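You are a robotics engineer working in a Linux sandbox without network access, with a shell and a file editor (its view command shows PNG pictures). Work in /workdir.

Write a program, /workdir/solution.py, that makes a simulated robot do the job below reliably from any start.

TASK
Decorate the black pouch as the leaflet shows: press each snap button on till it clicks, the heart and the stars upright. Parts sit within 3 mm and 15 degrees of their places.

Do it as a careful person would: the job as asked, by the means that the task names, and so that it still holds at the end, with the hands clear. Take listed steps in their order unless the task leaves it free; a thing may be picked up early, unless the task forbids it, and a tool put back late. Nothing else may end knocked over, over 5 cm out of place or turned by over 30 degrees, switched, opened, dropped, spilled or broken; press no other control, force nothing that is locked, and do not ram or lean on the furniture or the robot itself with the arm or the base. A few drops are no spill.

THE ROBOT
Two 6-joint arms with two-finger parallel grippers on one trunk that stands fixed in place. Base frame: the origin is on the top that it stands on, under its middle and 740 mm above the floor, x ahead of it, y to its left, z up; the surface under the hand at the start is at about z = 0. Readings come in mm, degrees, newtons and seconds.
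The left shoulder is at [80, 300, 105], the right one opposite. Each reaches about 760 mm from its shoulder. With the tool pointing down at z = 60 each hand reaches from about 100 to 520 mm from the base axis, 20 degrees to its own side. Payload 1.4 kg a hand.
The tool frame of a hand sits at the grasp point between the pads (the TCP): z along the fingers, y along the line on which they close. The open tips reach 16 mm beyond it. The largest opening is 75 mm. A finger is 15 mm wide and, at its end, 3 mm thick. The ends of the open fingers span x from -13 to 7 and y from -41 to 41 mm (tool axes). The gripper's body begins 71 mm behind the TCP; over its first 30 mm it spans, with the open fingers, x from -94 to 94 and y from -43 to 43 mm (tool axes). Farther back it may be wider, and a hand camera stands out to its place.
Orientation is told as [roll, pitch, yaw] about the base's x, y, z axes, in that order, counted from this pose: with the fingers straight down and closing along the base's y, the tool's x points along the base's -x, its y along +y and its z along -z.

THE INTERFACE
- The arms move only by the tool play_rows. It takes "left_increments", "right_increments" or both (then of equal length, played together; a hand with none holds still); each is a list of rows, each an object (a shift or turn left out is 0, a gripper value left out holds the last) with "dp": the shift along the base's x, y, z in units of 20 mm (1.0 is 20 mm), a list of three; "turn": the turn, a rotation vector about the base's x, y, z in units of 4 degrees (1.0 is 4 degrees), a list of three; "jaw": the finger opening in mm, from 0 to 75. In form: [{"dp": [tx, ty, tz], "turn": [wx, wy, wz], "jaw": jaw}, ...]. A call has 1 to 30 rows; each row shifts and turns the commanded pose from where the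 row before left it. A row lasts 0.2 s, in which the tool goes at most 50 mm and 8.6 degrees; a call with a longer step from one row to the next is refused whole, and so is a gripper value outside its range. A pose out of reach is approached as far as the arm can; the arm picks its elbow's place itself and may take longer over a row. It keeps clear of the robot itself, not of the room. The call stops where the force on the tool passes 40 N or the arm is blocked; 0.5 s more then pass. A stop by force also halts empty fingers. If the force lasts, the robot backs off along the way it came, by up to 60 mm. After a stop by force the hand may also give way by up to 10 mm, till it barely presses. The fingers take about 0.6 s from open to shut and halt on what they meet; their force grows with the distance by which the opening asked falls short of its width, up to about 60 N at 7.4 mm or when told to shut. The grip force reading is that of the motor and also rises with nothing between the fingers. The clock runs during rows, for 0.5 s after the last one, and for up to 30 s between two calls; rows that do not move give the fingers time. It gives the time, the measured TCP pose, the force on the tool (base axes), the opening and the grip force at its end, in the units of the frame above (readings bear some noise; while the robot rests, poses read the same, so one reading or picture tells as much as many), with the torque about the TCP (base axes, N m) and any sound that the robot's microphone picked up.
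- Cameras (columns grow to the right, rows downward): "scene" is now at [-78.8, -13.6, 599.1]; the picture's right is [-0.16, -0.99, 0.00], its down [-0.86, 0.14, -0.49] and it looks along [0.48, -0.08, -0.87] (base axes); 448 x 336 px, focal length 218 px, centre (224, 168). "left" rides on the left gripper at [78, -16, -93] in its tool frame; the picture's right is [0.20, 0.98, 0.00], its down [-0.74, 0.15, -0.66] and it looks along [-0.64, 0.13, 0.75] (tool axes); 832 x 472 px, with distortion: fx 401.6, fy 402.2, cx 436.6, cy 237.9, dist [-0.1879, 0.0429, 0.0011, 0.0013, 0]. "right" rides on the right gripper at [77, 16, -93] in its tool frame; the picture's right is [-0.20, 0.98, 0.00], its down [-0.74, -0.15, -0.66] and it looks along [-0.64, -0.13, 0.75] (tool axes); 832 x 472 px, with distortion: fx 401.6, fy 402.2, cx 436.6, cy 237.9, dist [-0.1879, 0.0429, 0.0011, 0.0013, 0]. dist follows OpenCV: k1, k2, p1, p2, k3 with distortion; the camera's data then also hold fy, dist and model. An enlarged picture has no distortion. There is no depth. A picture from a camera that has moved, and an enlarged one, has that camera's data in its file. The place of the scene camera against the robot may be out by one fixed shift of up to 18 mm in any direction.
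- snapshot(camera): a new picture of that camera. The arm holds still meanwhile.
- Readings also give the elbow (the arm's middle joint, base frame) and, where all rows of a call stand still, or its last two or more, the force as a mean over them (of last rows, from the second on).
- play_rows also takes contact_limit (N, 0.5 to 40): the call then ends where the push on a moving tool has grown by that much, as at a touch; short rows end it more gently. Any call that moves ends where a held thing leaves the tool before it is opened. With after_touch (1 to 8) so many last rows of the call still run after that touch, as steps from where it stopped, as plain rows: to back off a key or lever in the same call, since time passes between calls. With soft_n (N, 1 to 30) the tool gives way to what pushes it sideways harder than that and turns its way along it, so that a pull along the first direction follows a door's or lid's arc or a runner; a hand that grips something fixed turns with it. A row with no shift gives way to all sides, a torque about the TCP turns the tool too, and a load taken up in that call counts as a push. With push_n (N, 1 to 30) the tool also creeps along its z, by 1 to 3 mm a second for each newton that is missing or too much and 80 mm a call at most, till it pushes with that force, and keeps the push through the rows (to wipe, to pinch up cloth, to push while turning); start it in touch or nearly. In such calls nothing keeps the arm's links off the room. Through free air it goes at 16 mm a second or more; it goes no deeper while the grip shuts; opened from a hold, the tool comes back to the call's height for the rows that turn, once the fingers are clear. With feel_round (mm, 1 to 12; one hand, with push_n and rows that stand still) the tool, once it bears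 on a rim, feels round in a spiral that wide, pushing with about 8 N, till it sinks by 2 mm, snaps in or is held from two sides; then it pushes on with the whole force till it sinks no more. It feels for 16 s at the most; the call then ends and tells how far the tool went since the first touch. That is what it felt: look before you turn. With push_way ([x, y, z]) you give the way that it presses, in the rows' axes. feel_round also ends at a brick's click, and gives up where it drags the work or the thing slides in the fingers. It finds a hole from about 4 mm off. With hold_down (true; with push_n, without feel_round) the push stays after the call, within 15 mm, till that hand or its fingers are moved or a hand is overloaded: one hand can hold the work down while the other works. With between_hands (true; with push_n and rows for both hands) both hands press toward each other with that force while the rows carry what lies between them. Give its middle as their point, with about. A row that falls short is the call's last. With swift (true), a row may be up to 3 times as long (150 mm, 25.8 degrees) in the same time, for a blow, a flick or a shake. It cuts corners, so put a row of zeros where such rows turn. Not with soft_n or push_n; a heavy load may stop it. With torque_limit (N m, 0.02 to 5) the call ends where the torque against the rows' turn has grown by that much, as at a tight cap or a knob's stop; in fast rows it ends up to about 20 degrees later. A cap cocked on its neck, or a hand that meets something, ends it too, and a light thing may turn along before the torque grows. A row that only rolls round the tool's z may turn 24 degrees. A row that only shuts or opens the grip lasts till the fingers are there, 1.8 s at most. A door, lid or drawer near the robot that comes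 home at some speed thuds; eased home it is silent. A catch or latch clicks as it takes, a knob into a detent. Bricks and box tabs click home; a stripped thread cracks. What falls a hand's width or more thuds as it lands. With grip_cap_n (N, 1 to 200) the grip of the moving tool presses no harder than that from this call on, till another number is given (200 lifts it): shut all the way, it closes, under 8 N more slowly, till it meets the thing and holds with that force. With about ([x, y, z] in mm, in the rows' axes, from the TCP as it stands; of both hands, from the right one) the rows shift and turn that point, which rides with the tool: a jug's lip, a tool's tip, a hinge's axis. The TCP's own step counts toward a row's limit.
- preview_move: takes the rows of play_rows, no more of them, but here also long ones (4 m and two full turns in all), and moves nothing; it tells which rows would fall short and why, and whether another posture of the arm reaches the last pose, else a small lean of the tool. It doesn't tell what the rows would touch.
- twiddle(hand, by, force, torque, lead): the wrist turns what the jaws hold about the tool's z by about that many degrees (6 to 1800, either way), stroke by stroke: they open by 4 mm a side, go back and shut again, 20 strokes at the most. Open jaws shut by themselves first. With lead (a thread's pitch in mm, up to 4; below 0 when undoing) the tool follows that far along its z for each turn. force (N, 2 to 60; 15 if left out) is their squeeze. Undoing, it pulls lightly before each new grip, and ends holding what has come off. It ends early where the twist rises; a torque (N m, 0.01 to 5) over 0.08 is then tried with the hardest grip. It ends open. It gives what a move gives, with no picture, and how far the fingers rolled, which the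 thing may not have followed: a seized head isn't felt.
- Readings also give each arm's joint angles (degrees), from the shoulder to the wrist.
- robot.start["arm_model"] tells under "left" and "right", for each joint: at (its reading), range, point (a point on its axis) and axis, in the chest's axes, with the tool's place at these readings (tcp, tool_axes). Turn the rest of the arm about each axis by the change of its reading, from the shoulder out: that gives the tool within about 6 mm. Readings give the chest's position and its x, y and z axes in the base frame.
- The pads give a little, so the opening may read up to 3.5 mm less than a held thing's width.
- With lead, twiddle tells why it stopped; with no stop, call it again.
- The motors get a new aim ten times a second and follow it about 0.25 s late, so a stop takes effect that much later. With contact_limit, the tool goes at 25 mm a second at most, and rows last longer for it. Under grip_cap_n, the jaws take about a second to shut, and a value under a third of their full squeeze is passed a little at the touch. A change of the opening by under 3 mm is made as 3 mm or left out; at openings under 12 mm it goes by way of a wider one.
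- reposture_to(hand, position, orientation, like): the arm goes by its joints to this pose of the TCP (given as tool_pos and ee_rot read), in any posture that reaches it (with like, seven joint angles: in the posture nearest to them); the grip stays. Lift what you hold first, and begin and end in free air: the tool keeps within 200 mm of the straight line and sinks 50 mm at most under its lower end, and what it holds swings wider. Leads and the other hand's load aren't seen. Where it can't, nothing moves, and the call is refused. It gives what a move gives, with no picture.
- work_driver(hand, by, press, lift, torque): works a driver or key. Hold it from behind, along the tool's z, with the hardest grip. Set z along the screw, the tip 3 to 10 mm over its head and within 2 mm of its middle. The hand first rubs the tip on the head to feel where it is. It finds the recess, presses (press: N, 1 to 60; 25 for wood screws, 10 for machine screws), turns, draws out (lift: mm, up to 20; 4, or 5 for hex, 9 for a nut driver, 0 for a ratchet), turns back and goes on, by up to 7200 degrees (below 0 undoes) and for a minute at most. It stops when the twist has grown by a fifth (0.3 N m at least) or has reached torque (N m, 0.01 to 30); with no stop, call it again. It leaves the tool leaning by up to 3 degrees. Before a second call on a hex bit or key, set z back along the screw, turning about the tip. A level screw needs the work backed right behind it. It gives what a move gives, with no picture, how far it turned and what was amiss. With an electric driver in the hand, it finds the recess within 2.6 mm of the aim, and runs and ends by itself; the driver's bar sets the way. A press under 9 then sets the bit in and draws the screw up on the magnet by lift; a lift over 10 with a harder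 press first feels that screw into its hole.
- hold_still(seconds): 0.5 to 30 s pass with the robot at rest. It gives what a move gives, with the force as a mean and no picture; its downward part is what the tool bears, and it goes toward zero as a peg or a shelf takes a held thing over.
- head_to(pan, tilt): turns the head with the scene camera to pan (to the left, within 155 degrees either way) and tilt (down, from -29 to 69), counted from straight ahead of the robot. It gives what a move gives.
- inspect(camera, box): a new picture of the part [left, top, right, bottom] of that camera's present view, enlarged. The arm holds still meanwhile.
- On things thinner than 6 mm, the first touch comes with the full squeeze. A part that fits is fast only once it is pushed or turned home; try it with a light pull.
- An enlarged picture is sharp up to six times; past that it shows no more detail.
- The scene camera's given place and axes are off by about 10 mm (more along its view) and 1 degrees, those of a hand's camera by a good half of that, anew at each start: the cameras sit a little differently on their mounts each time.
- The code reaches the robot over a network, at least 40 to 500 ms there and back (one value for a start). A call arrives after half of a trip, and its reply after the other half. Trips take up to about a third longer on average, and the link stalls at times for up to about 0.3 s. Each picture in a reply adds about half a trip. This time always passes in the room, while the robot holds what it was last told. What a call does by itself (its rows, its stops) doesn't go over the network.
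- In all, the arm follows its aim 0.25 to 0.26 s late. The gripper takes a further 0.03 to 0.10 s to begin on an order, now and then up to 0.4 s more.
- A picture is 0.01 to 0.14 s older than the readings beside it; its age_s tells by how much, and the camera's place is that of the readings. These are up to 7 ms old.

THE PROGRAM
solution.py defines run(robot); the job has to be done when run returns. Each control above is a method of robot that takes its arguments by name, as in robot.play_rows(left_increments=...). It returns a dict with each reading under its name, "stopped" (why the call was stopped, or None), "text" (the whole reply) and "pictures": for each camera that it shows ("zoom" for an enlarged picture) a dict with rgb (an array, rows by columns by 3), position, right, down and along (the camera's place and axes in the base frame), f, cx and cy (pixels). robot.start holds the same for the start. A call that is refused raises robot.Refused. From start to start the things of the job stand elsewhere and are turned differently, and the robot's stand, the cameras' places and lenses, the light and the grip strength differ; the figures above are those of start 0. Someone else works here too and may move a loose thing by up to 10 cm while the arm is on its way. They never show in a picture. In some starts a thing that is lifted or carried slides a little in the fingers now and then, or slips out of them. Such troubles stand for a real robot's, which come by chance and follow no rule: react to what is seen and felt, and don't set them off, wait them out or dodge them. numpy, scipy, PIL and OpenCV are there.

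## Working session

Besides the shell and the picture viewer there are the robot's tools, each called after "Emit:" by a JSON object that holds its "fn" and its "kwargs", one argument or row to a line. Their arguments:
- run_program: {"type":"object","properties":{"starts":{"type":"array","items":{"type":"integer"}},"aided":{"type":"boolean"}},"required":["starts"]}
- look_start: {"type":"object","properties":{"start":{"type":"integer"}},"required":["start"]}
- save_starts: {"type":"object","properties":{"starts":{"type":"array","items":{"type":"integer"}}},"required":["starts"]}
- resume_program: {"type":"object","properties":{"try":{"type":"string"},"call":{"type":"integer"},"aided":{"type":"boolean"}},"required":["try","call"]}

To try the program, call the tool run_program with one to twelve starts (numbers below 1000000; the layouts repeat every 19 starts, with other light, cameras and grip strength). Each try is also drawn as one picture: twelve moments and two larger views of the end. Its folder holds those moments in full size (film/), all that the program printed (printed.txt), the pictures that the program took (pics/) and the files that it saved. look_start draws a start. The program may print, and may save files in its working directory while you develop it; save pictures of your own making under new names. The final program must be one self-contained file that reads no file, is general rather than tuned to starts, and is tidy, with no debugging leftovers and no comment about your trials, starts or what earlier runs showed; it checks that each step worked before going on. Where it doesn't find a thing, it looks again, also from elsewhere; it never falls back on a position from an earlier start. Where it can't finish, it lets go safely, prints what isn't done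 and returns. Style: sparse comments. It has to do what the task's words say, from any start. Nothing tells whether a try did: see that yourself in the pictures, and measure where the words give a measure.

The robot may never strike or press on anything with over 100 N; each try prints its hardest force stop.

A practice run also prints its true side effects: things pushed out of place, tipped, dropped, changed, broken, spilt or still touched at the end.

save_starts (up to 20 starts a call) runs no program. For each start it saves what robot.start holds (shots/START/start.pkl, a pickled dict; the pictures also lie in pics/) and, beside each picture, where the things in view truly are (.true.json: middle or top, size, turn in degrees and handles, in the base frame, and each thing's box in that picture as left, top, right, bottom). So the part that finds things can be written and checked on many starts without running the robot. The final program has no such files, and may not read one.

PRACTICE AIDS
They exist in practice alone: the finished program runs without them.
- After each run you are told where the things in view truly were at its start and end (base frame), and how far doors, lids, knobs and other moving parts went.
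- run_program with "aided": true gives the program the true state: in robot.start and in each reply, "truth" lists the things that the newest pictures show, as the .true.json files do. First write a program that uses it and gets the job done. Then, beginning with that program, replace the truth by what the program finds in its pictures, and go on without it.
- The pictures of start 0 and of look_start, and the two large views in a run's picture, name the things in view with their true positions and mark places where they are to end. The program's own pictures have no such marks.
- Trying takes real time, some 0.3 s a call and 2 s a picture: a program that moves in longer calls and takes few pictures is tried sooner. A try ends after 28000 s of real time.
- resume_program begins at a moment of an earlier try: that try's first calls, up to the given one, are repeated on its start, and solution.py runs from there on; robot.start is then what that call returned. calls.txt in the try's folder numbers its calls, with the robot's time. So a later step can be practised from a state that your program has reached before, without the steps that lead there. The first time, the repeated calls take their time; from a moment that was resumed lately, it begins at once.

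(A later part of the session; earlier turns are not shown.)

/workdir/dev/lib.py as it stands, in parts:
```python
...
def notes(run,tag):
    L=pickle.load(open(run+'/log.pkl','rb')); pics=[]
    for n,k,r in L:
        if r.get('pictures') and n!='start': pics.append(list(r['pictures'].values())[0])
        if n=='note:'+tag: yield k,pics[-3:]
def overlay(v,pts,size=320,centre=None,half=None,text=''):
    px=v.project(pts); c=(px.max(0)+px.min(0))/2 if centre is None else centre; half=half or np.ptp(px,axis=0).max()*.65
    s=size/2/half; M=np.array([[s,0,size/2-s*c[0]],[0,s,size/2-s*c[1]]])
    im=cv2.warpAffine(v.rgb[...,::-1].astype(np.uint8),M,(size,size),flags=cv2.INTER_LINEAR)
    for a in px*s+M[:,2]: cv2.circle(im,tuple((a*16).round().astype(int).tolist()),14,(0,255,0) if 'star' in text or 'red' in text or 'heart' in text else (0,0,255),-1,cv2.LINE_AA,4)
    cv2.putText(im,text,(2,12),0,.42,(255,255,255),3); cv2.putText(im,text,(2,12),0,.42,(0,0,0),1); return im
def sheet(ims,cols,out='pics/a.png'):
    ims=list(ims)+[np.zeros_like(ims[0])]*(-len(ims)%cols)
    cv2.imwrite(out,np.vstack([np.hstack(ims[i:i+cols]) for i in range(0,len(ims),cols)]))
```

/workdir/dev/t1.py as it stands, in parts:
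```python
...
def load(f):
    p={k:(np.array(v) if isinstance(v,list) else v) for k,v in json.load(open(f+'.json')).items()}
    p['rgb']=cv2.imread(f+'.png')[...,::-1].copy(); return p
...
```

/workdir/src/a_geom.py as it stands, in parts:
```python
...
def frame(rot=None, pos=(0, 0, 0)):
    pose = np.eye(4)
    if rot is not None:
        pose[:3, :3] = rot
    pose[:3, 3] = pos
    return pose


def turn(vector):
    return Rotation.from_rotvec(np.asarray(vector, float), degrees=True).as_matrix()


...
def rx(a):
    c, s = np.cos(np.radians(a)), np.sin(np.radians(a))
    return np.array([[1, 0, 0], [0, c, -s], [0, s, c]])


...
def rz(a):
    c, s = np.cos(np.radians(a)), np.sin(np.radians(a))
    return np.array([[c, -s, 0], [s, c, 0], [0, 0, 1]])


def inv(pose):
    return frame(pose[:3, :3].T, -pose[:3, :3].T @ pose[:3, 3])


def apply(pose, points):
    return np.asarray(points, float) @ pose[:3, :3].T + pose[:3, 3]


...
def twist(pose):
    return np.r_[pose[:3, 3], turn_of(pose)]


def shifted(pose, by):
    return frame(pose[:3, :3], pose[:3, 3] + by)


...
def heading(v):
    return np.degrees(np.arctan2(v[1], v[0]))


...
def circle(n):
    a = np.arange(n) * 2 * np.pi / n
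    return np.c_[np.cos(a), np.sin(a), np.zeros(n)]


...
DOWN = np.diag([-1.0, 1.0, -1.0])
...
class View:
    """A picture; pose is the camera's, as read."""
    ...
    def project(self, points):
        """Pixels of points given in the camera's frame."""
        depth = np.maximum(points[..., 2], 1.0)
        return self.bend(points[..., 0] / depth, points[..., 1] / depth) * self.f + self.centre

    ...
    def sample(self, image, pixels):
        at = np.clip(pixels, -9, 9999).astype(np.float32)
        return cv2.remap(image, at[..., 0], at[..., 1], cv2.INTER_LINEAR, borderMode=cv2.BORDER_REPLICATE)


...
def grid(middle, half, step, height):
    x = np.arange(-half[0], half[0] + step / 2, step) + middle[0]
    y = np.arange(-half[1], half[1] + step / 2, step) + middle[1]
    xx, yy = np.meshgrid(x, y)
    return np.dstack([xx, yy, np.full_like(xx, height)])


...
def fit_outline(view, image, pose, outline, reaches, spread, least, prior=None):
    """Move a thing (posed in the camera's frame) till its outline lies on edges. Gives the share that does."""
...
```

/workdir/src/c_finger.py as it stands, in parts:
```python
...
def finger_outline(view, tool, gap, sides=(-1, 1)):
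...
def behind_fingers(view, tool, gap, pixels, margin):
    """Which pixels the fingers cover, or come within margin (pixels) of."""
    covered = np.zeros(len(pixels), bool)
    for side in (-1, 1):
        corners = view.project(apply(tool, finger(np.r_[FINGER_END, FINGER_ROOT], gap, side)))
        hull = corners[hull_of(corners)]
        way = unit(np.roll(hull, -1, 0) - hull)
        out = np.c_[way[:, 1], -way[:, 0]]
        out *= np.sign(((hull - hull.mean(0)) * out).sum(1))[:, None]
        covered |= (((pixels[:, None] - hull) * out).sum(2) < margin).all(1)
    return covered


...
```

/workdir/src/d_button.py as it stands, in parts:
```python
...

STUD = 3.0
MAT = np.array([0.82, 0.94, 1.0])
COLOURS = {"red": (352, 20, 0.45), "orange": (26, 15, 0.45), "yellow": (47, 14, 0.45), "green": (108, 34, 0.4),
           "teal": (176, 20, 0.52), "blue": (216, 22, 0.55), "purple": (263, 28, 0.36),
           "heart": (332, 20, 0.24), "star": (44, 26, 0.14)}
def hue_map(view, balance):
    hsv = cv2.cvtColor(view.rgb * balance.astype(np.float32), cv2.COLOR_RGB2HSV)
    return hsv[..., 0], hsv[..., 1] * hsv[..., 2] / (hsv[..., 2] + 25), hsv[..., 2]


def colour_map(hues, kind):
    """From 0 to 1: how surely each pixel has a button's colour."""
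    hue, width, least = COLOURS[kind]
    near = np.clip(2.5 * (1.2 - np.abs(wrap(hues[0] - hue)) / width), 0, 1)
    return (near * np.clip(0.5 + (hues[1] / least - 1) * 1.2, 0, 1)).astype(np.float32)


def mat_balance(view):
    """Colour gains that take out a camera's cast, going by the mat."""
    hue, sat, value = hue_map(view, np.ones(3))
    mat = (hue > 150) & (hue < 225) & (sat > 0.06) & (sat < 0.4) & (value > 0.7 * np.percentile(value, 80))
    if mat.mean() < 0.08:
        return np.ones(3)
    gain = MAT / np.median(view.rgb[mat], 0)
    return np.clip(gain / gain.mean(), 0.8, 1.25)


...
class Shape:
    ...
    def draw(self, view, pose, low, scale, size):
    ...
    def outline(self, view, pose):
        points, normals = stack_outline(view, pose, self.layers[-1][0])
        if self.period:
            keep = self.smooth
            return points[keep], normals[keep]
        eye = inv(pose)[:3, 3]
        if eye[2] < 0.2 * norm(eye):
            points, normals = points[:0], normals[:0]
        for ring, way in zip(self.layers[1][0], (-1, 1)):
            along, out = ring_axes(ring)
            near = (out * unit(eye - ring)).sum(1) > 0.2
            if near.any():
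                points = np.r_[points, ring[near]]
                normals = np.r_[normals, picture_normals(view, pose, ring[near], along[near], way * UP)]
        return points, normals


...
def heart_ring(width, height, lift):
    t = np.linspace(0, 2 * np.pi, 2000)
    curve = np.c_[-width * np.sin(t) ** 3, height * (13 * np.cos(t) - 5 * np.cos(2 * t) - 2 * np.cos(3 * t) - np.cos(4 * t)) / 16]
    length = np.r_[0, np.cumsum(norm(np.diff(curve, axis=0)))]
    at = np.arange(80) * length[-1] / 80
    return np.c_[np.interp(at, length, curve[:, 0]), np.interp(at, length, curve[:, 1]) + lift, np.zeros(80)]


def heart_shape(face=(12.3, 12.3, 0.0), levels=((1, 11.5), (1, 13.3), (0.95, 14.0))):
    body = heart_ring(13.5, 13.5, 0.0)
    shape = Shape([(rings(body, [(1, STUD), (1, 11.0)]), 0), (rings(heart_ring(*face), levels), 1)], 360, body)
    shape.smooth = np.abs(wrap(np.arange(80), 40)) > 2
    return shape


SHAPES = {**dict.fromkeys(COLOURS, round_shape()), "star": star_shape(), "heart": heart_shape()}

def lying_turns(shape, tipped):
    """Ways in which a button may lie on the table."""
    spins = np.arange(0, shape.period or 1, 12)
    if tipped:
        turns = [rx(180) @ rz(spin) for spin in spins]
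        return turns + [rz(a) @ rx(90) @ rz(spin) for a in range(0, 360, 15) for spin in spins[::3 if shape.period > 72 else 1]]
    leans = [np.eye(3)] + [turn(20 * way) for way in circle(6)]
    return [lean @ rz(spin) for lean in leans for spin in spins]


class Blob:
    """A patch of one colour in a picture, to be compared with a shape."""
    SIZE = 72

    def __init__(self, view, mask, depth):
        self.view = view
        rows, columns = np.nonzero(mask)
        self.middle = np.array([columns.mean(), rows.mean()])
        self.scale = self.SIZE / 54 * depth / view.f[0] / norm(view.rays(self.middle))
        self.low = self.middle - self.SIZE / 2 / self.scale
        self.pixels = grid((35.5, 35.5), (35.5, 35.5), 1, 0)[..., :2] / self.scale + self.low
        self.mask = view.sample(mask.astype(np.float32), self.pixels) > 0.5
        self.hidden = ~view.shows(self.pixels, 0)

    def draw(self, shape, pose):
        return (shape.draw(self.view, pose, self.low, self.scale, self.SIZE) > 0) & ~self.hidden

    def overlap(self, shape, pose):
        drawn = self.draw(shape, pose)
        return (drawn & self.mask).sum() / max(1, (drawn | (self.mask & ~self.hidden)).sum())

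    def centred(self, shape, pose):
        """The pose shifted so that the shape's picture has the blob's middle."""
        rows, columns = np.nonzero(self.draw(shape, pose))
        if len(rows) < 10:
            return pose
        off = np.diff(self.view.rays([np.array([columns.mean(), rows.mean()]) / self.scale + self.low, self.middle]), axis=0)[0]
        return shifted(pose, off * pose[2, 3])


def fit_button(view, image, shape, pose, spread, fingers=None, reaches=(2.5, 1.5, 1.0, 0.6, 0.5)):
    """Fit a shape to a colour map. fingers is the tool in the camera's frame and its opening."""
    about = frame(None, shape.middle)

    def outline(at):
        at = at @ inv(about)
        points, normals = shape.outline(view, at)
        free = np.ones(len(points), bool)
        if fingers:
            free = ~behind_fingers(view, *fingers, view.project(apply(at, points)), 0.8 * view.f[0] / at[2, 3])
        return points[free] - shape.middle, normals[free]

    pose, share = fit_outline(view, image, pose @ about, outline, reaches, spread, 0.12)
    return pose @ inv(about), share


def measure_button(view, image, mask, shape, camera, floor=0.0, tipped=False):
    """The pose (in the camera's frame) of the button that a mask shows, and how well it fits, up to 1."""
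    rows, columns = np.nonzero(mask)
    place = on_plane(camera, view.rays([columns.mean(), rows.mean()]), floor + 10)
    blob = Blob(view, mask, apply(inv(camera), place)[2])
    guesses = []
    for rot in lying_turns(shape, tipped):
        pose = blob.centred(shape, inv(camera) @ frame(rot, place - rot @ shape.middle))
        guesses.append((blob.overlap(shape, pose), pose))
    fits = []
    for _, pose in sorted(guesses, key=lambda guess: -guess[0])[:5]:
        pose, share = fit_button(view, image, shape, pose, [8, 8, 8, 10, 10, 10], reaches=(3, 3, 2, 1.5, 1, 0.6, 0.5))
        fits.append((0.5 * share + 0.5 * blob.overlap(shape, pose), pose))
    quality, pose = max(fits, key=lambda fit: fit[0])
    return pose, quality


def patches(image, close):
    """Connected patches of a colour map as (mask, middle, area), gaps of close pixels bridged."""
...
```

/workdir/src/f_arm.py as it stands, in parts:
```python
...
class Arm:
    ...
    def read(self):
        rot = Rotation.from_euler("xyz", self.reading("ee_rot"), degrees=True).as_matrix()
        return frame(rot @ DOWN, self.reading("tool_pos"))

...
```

View /workdir/pics/a.png

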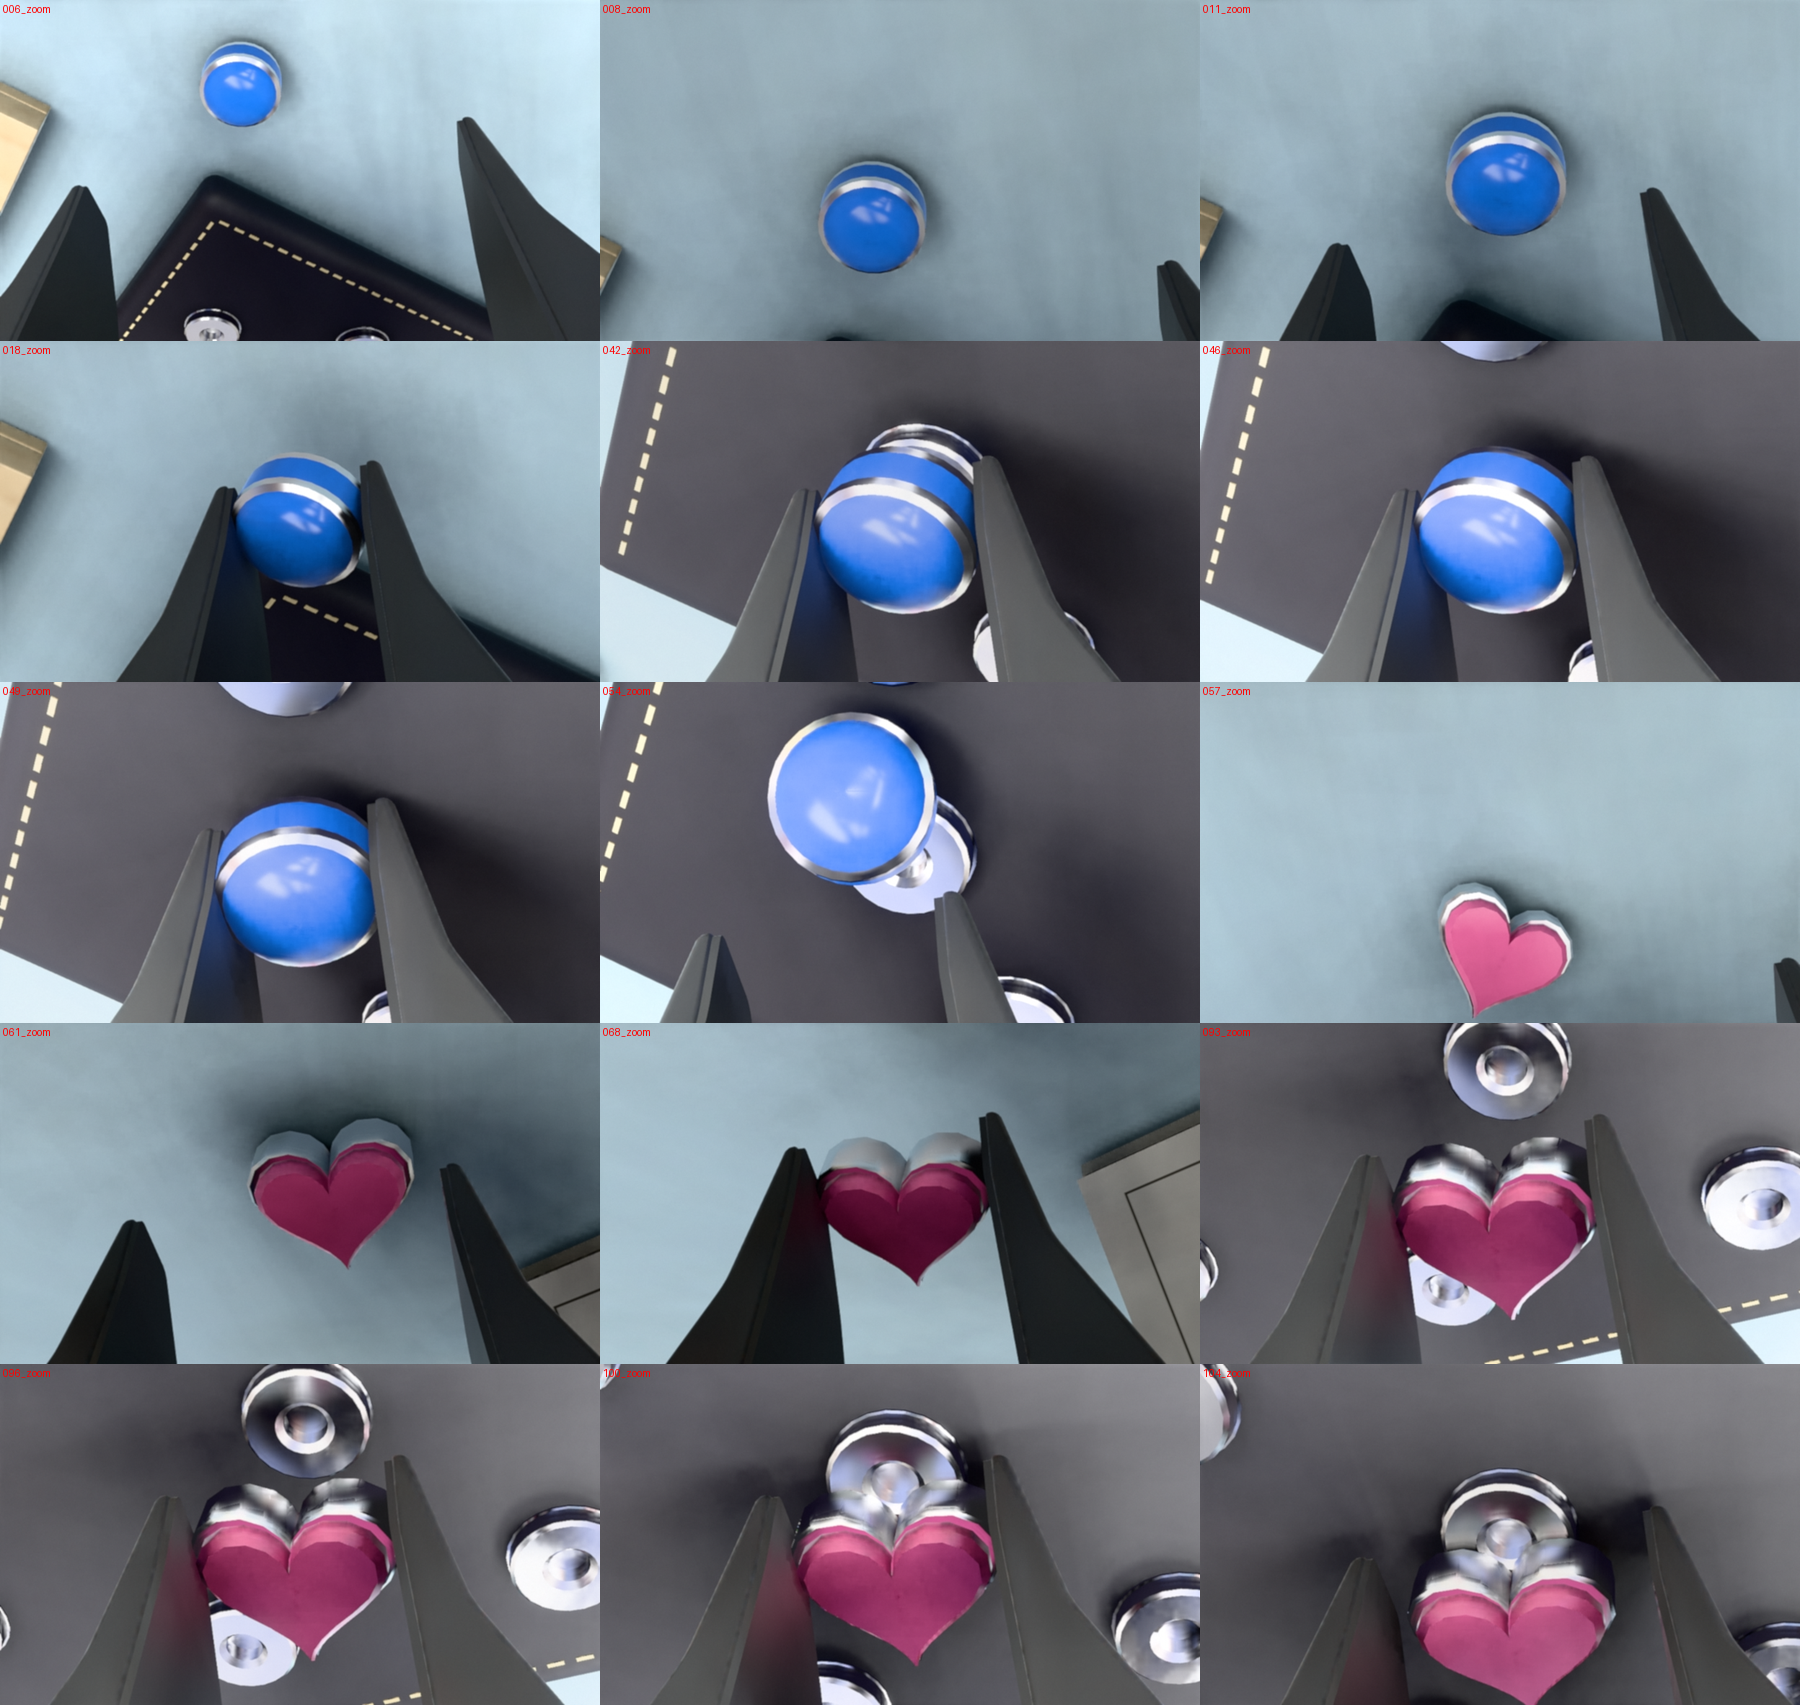

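```bash
cd /workdir && cat > dev/t8.py <<'E'
exec(open('dev/lib.py').read())
ims=[]
for k,pics in notes('runs/011_start5','fit'):
    v=View(pics[-1]); im=colour_map(hue_map(v,k['balance']),k['kind'])
    pts=apply(k['pose'],SHAPES[k['kind']].outline(v,k['pose'])[0])
    ims.append(overlay(v,pts,text=k['kind'],half=200))
    if k['fingers']:
        tool,gap=k['fingers']; 
        p=np.concatenate([finger_outline(v,tool,gap)[0]])
        ims.append(overlay(v,apply(tool,p),text='fingers',half=300))
        print(k['balance'],twist(inv(tool)@k['pose']))
        v.rgb=np.dstack([im*255]*3); ims.append(overlay(v,pts,text=k['kind'],half=200))
sheet(ims,5)
E
python3 dev/t8.py
```

```text
[1.   1.   1.01] [  -3.56   -0.31   24.54   60.93 -164.94   19.6 ]
[1.   1.   1.01] [ -4.28   1.09  20.97 120.47 126.73  -6.33]
```

View /workdir/pics/a.png

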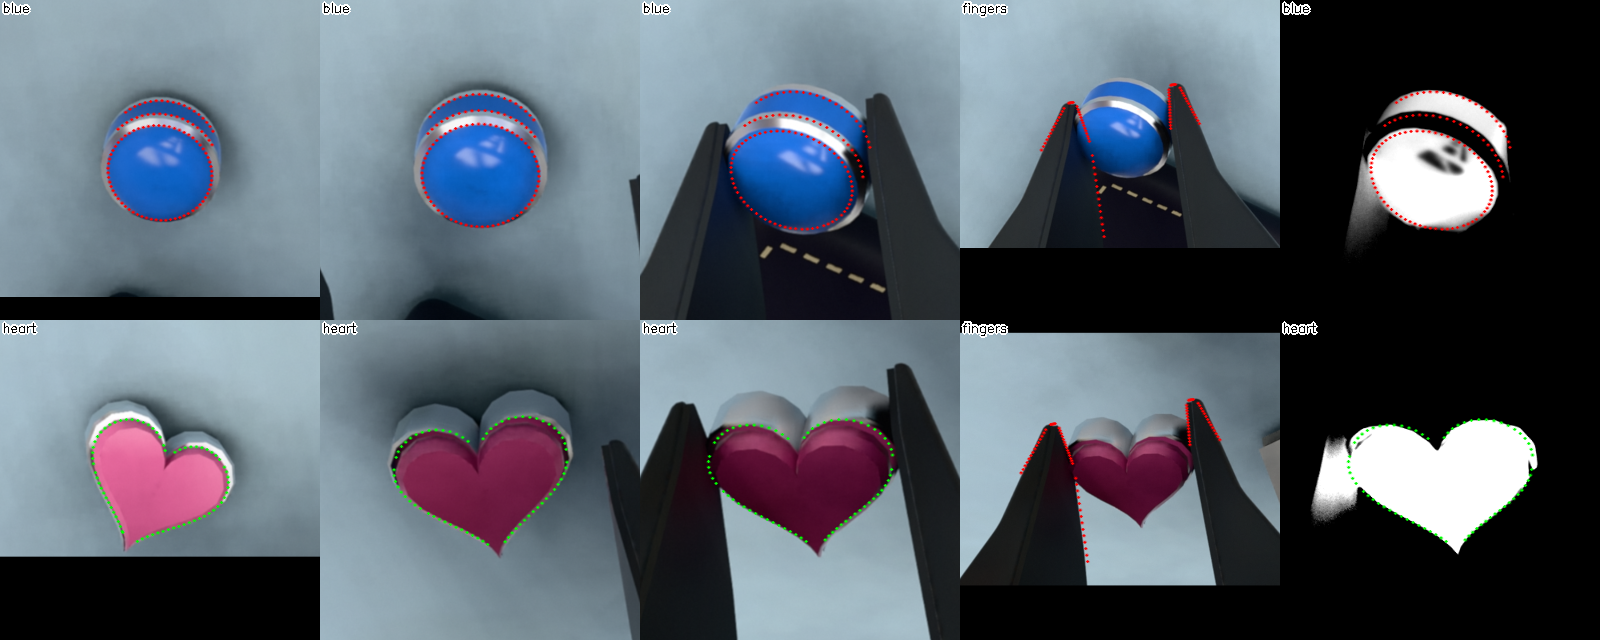

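```bash
cd /workdir && cat > dev/t9.py <<'E'
exec(open('dev/lib.py').read())
# big crops for geometry
F=pickle.load(open('dev/fits.pkl','rb'))
ims=[]
for i in (1,2,4,9,14,19):
    f=F[i]; v=f['v']; pts=apply(f['pose'],SHAPES[f['kind']].outline(v,f['pose'])[0]); px=v.project(pts)
    ims.append(overlay(v,pts[:1],size=600,centre=(px.max(0)+px.min(0))/2-[0,15],half=np.ptp(px,axis=0).max()*.7))
sheet(ims,3)
E
python3 dev/t9.py
```

```text
(no output)
```

View /workdir/pics/a.png

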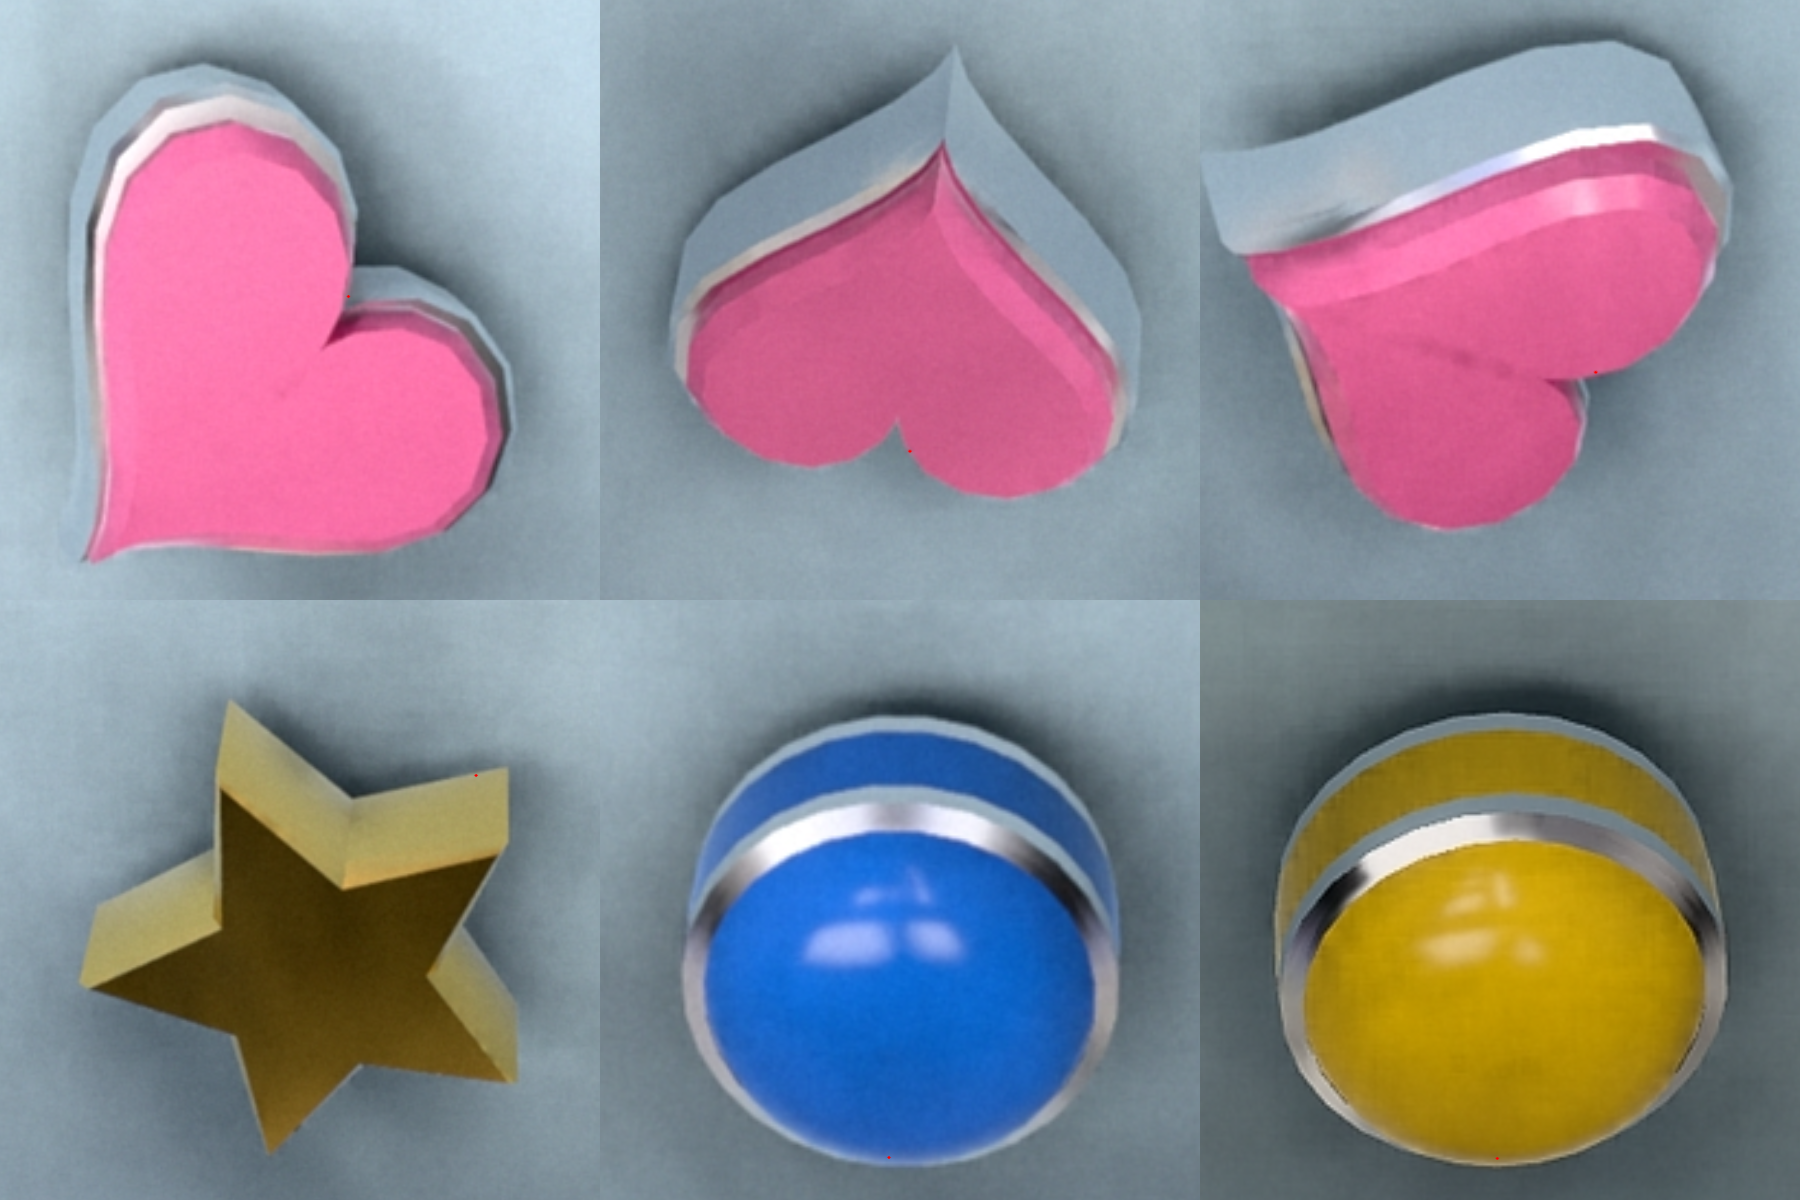

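```bash
cd /workdir && python3 - <<'E'
s=open('src/d_button.py').read()
s=s.replace('''def mat_balance(view):''','''def chroma_map(view, kind):
    """How far each pixel leans toward a button's hue; unlike colour_map it keeps edges in their place."""
    way = np.cos(np.radians(COLOURS[kind][0] - np.array([0, 120, 240])))
    return cv2.GaussianBlur(view.rgb @ way.astype(np.float32), (0, 0), 0.8)


def mat_balance(view):''')
s=s.replace("def heart_shape(face=(12.3, 12.3, 0.0)","def heart_shape(face=(12.3, 12.3, 2.1)").replace("heart_ring(13.5, 13.5, 0.0)","heart_ring(13.6, 13.6, 2.1)")
i=s.index('def fit_button'); j=s.index('def measure_button')
s=s[:i]+'''def fit_button(view, image, shape, pose, spread, fingers=None, reaches=(1.5, 1.0, 0.6, 0.5), search=3.0):
    """Fit a shape to a chroma map. fingers is the tool in the camera's frame and its opening."""
    about = frame(None, shape.middle)

    def outline(at):
        at = at @ inv(about)
        points, normals = shape.outline(view, at)
        free = np.ones(len(points), bool)
        if fingers:
            free = ~behind_fingers(view, *fingers, view.project(apply(at, points)), 0.8 * view.f[0] / at[2, 3])
        return points[free] - shape.middle, normals[free]

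    pose = pose @ about
    points, normals = outline(pose)
    if len(points) < 12:
        return pose @ inv(about), 0.0
    scale = view.f[0] / pose[2, 3]
    shifts = grid((0, 0), (search, search), 0.4, 0).reshape(-1, 1, 3)
    pixels = view.project(apply(pose, points)) + shifts[..., :2] * scale
    steps = view.sample(image, pixels - 0.6 * scale * normals) - view.sample(image, pixels + 0.6 * scale * normals)
    best = (np.sign(steps) * np.sqrt(np.abs(steps))).mean(1).argmax()
    least = max(4.0, 0.08 * np.percentile(steps[best], 80))
    pose, share = fit_outline(view, image, shifted(pose, shifts[best, 0]), outline, reaches, spread, least)
    return pose @ inv(about), share


'''+s[j:]
s=s.replace("reaches=(3, 3, 2, 1.5, 1, 0.6, 0.5))","reaches=(3, 2, 1.5, 1, 0.6, 0.5), search=1.6)")
open('src/d_button.py','w').write(s)
E
cat > dev/t7.py <<'E'
exec(open('dev/lib.py').read())
ims=[]
F=pickle.load(open('dev/fits.pkl','rb'))
for f in F[:18]:
    v=f['v']; kind=f['kind']; m=next(patches(f['im'],25))[0]; t0=time.time()
    pose,q=measure_button(v,chroma_map(v,kind),m,SHAPES[kind],f['cam'])
    W=f['cam']@pose
    print(kind,round(q,2),W[:3,3],W[:3,2],heading(W[:3,0]).round(1),round(time.time()-t0,1))
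    ims.append(overlay(v,apply(pose,SHAPES[kind].outline(v,pose)[0]),text=f'{kind} {q:.2f}'))
for k,pics in notes('runs/011_start5','fit'):
    if k['fingers']:
        v=View(pics[-1]); kind=k['kind']; tool=k['fingers'][0]
        p0=tool@frame(DOWN if kind!='heart' else DOWN@rz(-90),(-1 if kind!='heart' else -3,0,20))
        pose,q=fit_button(v,chroma_map(v,kind),SHAPES[kind],p0,[3,3,3,6,6,6],k['fingers'],search=6); print(q,twist(inv(p0)@pose))
        ims.append(overlay(v,apply(pose,SHAPES[kind].outline(v,pose)[0]),text=f'{kind} {q:.2f}'))
sheet(ims,5)
E
python3 dev/t7.py
```

```text
heart 0.94 [ 176.36 -133.27    3.29] [-0.02  0.3   0.95] 12.5 0.2
heart 0.95 [ 185.7  -124.38    5.14] [-0.58  0.05  0.81] 24.0 0.2
heart 0.94 [ 181.96 -136.23    0.83] [-0.04  0.28  0.96] 12.5 0.2
heart 0.92 [ 177.96 -132.52    3.93] [-0.    0.28  0.96] 11.8 0.2
heart 0.93 [ 179.18 -133.08    0.62] [-0.01  0.29  0.96] 12.6 0.2
star 0.9 [ 393.27 -129.48    2.27] [-0.14 -0.01  0.99] 55.4 0.1
star 0.88 [ 397.57 -128.24   -3.74] [0.06 0.04 1.  ] 53.6 0.1
star 0.88 [ 395.44 -130.13   -4.8 ] [ 0.01 -0.1   0.99] 55.3 0.1
star 0.83 [ 394.47 -129.76   -0.27] [-0.04  0.03  1.  ] 54.5 0.1
star 0.91 [ 397.33 -129.17   -5.7 ] [ 0.05 -0.01  1.  ] 54.8 0.1
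blue 0.88 [ 348.13 -259.89   -0.49] [ 0.03 -0.01  1.  ] -0.3 0.1
blue 0.91 [ 353.71 -258.78   -1.78] [ 0.03 -0.01  1.  ] 3.2 0.1
blue 0.91 [ 349.62 -262.72   -3.69] [ 0.02 -0.02  1.  ] -4.3 0.1
blue 0.9 [ 348.71 -259.68    1.22] [ 0.06 -0.02  1.  ] 0.7 0.1
blue 0.86 [ 351.91 -261.19   -3.61] [-0.01 -0.    1.  ] 5.7 0.1
yellow 0.92 [394.1  184.04  -2.14] [0.03 0.02 1.  ] -5.0 0.1
yellow 0.93 [397.8  183.66  -5.07] [0.04 0.05 1.  ] -2.2 0.1
yellow 0.8 [394.15 183.36  -1.79] [ 0.05 -0.    1.  ] -2.7 0.1
0.0449438202247191 [ 2.52 -0.15 -4.3  13.36 -2.44  3.58]
0.40425531914893614 [-5.45 -1.55 -0.56 -4.63 -1.37  0.59]
```

View /workdir/pics/a.png

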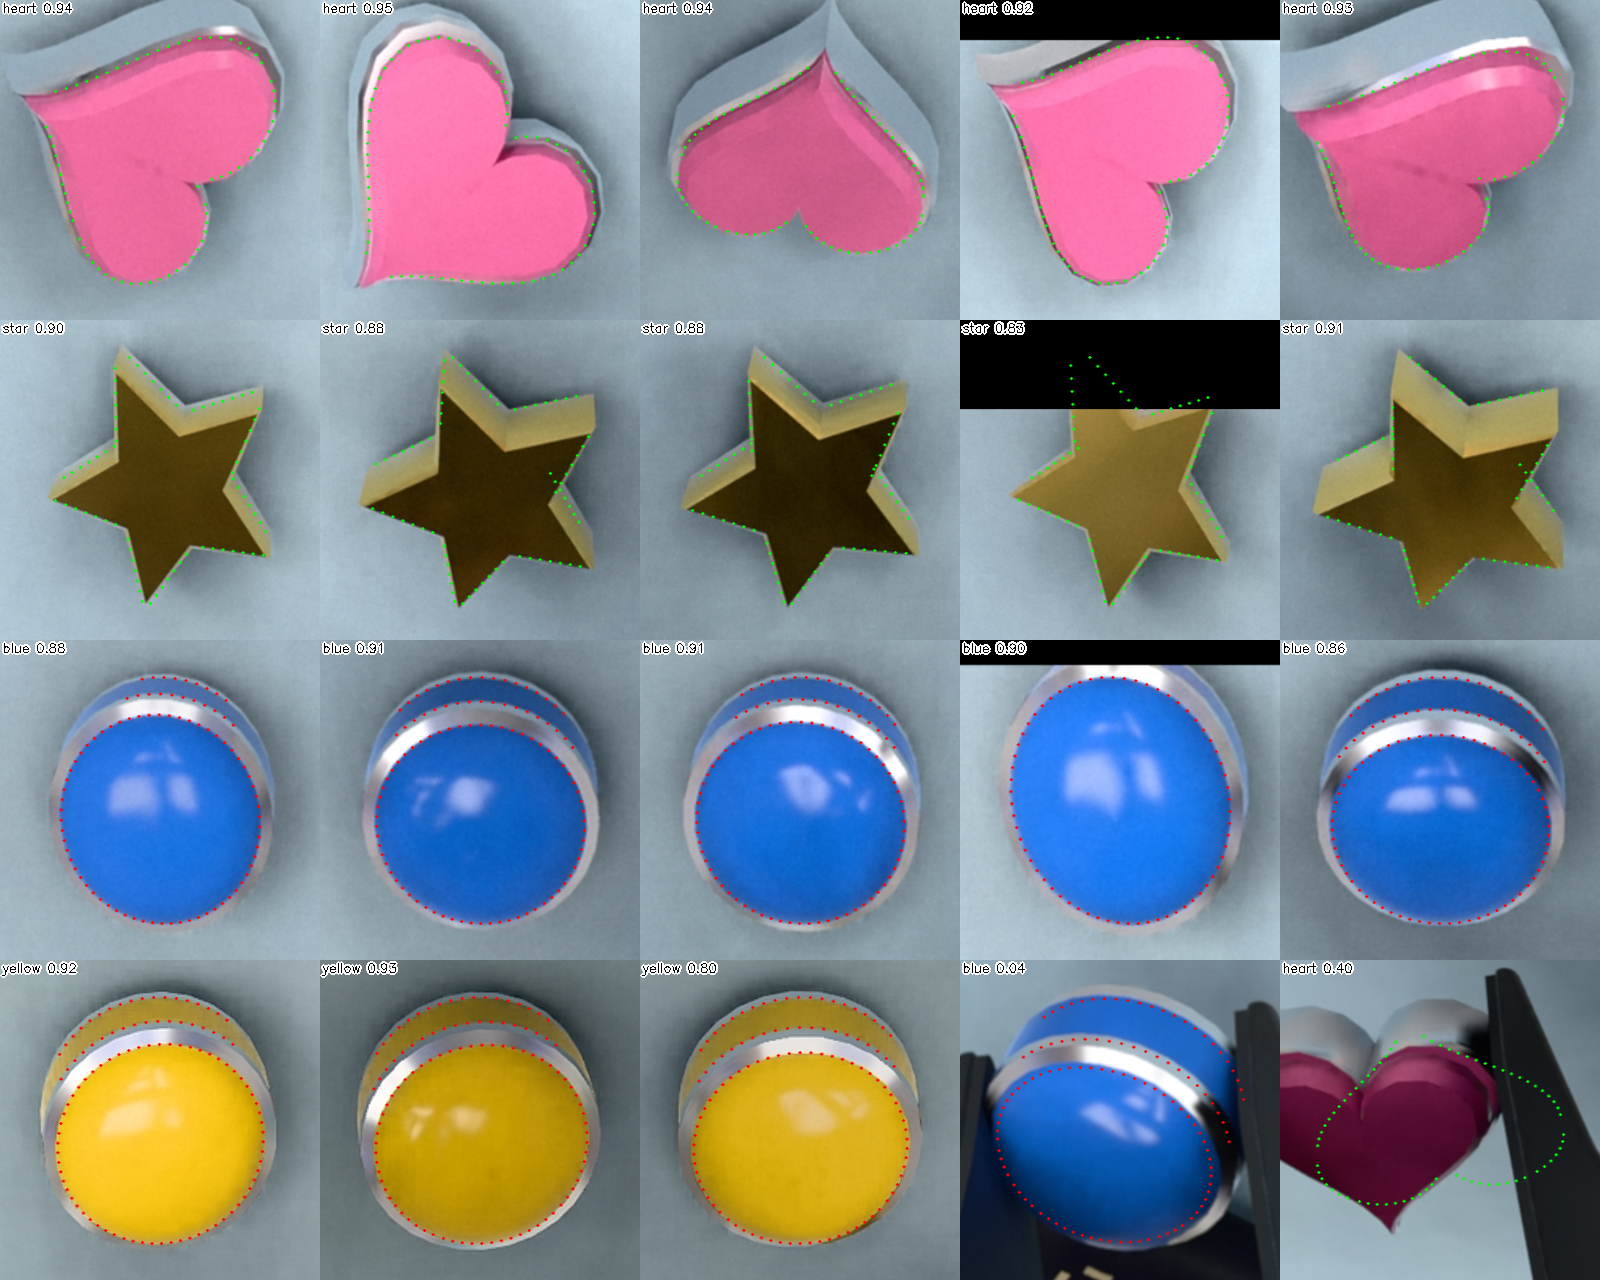

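```bash
cd /workdir && python3 - <<'E'
s=open('src/c_finger.py').read()
s=s.replace('''    """Which pixels the fingers cover, or come within margin (pixels) of."""
    covered = np.zeros(len(pixels), bool)
    for side in (-1, 1):
        corners''','''    """At which pixels a finger may hide, within margin (pixels), what lies between the pads."""
    covered = np.zeros(len(pixels), bool)
    for side in (-1, 1):
        if side * inv(tool)[1, 3] < gap / 2 - 4:
            continue
        corners''')
open('src/c_finger.py','w').write(s)
s=open('src/d_button.py').read()
s=s.replace('''        if self.period:
            keep = self.smooth
            return points[keep], normals[keep]''','''        if self.period:
            scale = 3 * pose[2, 3] / view.f[0]
            low = view.project(apply(pose, self.middle)) - 72 / scale
            beside = (view.project(apply(pose, points)) - low) * scale + 2.5 * normals
            keep = self.smooth & (view.sample(self.draw(view, pose, low, scale, 144), beside[None])[0] == 0)
            return points[keep], normals[keep]''')
i=s.index('def lying_turns'); j=s.index('class Blob')
s=s[:i]+'''def lying_turns(shape, tipped):
    """Ways in which a button may lie on the table."""
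    spins = np.arange(0, shape.period or 1, 12)
    if not tipped:
        return [rz(spin) @ rx(-HEART_LEAN * (shape.period == 360)) for spin in spins]
    turns = [lean @ rz(spin) for lean in (np.eye(3), rx(180), *(turn(20 * way) for way in circle(10))) for spin in spins]
    return turns + [rz(a) @ rx(90) @ rz(spin) for a in range(0, 360, 15) for spin in spins[::3 if shape.period > 72 else 1]]


'''+s[j:]
s=s.replace("STUD = 3.0\n","STUD, HEART_LEAN = 3.0, 18.0\n").replace("[8, 8, 8, 10, 10, 10]","[8, 8, 8, 2, 2, 6]")
open('src/d_button.py','w').write(s)
E
sed -i 's/DOWN@rz(-90)/DOWN@rz(90)/; s/(-1 if kind!=.heart. else -3,0,20)/(-1 if kind!="heart" else -5,0,20)/' dev/t7.py; python3 dev/t7.py
```

```text
heart 0.95 [ 176.35 -133.28    3.31] [-0.02  0.3   0.95] 12.5 0.1
heart 0.96 [ 179.55 -127.45    1.9 ] [-0.03  0.28  0.96] 12.5 0.1
heart 0.95 [ 181.97 -136.29    0.93] [-0.04  0.28  0.96] 12.5 0.1
heart 0.92 [ 178.11 -132.6     4.01] [-0.02  0.29  0.96] 11.9 0.1
heart 0.94 [ 179.11 -133.24    0.89] [-0.01  0.29  0.96] 12.5 0.1
star 0.89 [ 394.39 -129.43   -3.61] [-0.06 -0.02  1.  ] 55.4 0.1
star 0.89 [ 397.94 -128.02   -3.87] [0.02 0.01 1.  ] 54.6 0.1
star 0.9 [ 395.51 -129.89   -6.07] [ 0.02 -0.07  1.  ] 55.2 0.1
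star 0.84 [ 394.5  -129.76   -0.62] [-0.03  0.03  1.  ] 54.4 0.1
star 0.96 [ 397.35 -129.2    -5.69] [ 0.04 -0.01  1.  ] 54.7 0.1
blue 0.88 [ 348.13 -259.91   -0.5 ] [ 0.03 -0.01  1.  ] -0.3 0.0
blue 0.91 [ 353.71 -258.6    -1.35] [ 0.03 -0.01  1.  ] -0.4 0.0
blue 0.9 [ 349.57 -262.82   -3.43] [ 0.02 -0.02  1.  ] -0.4 0.0
blue 0.89 [ 348.83 -259.76    1.13] [ 0.05 -0.02  1.  ] -0.2 0.0
blue 0.9 [ 351.59 -261.16   -3.14] [-0. -0.  1.] -0.3 0.0
yellow 0.92 [394.02 184.06  -1.91] [0.03 0.02 1.  ] -0.1 0.0
yellow 0.91 [397.83 183.72  -4.99] [0.04 0.05 1.  ] 0.4 0.0
yellow 0.92 [394.14 183.14  -1.31] [ 0.05 -0.    1.  ] -1.3 0.0
0.1619047619047619 [ 3.05  0.41 -4.48 15.55 -3.59  1.98]
0.8153846153846154 [ 0.69 -2.98 -2.3  -2.31 -6.02 -3.26]
```

```bash
cd /workdir && cat > dev/t8.py <<'E'
exec(open('dev/lib.py').read())
ims=[]
for k,pics in notes('runs/011_start5','fit'):
    if k['fingers']:
        v=View(pics[-1]); kind=k['kind']; tool=k['fingers'][0]; S=SHAPES[kind]
        p0=tool@frame(DOWN if kind!='heart' else DOWN@rz(90),(-1 if kind!='heart' else -3,0,20))
        c=v.project(apply(p0,S.middle))
        ims.append(overlay(v,apply(p0,S.outline(v,p0)[0]),500,c,200,text=f'{kind} prior'))
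        for sp in ([3,3,3,6,6,6],[9,9,9,30,30,30]):
          pose,q=fit_button(v,chroma_map(v,kind),S,p0,sp,k['fingers'],reaches=(3,3,3,2,2,1,1,.6,.5),search=4); print(q,twist(inv(p0)@pose))
          ims.append(overlay(v,apply(pose,S.outline(v,pose)[0]),500,c,200,text=f'{kind} {q:.2f}'))
sheet(ims,3)
E
python3 dev/t8.py
```

```text
0.04716981132075472 [ 2.77  0.42 -4.15 15.47 -2.68 -4.54]
0.44761904761904764 [  4.15   0.46  -5.64  16.85  -0.17 -26.7 ]
0.8153846153846154 [ 0.76 -4.76 -2.11 -2.13 -6.19 -3.24]
0.8153846153846154 [ 0.71 -4.94 -2.27 -2.31 -6.19 -3.23]
```

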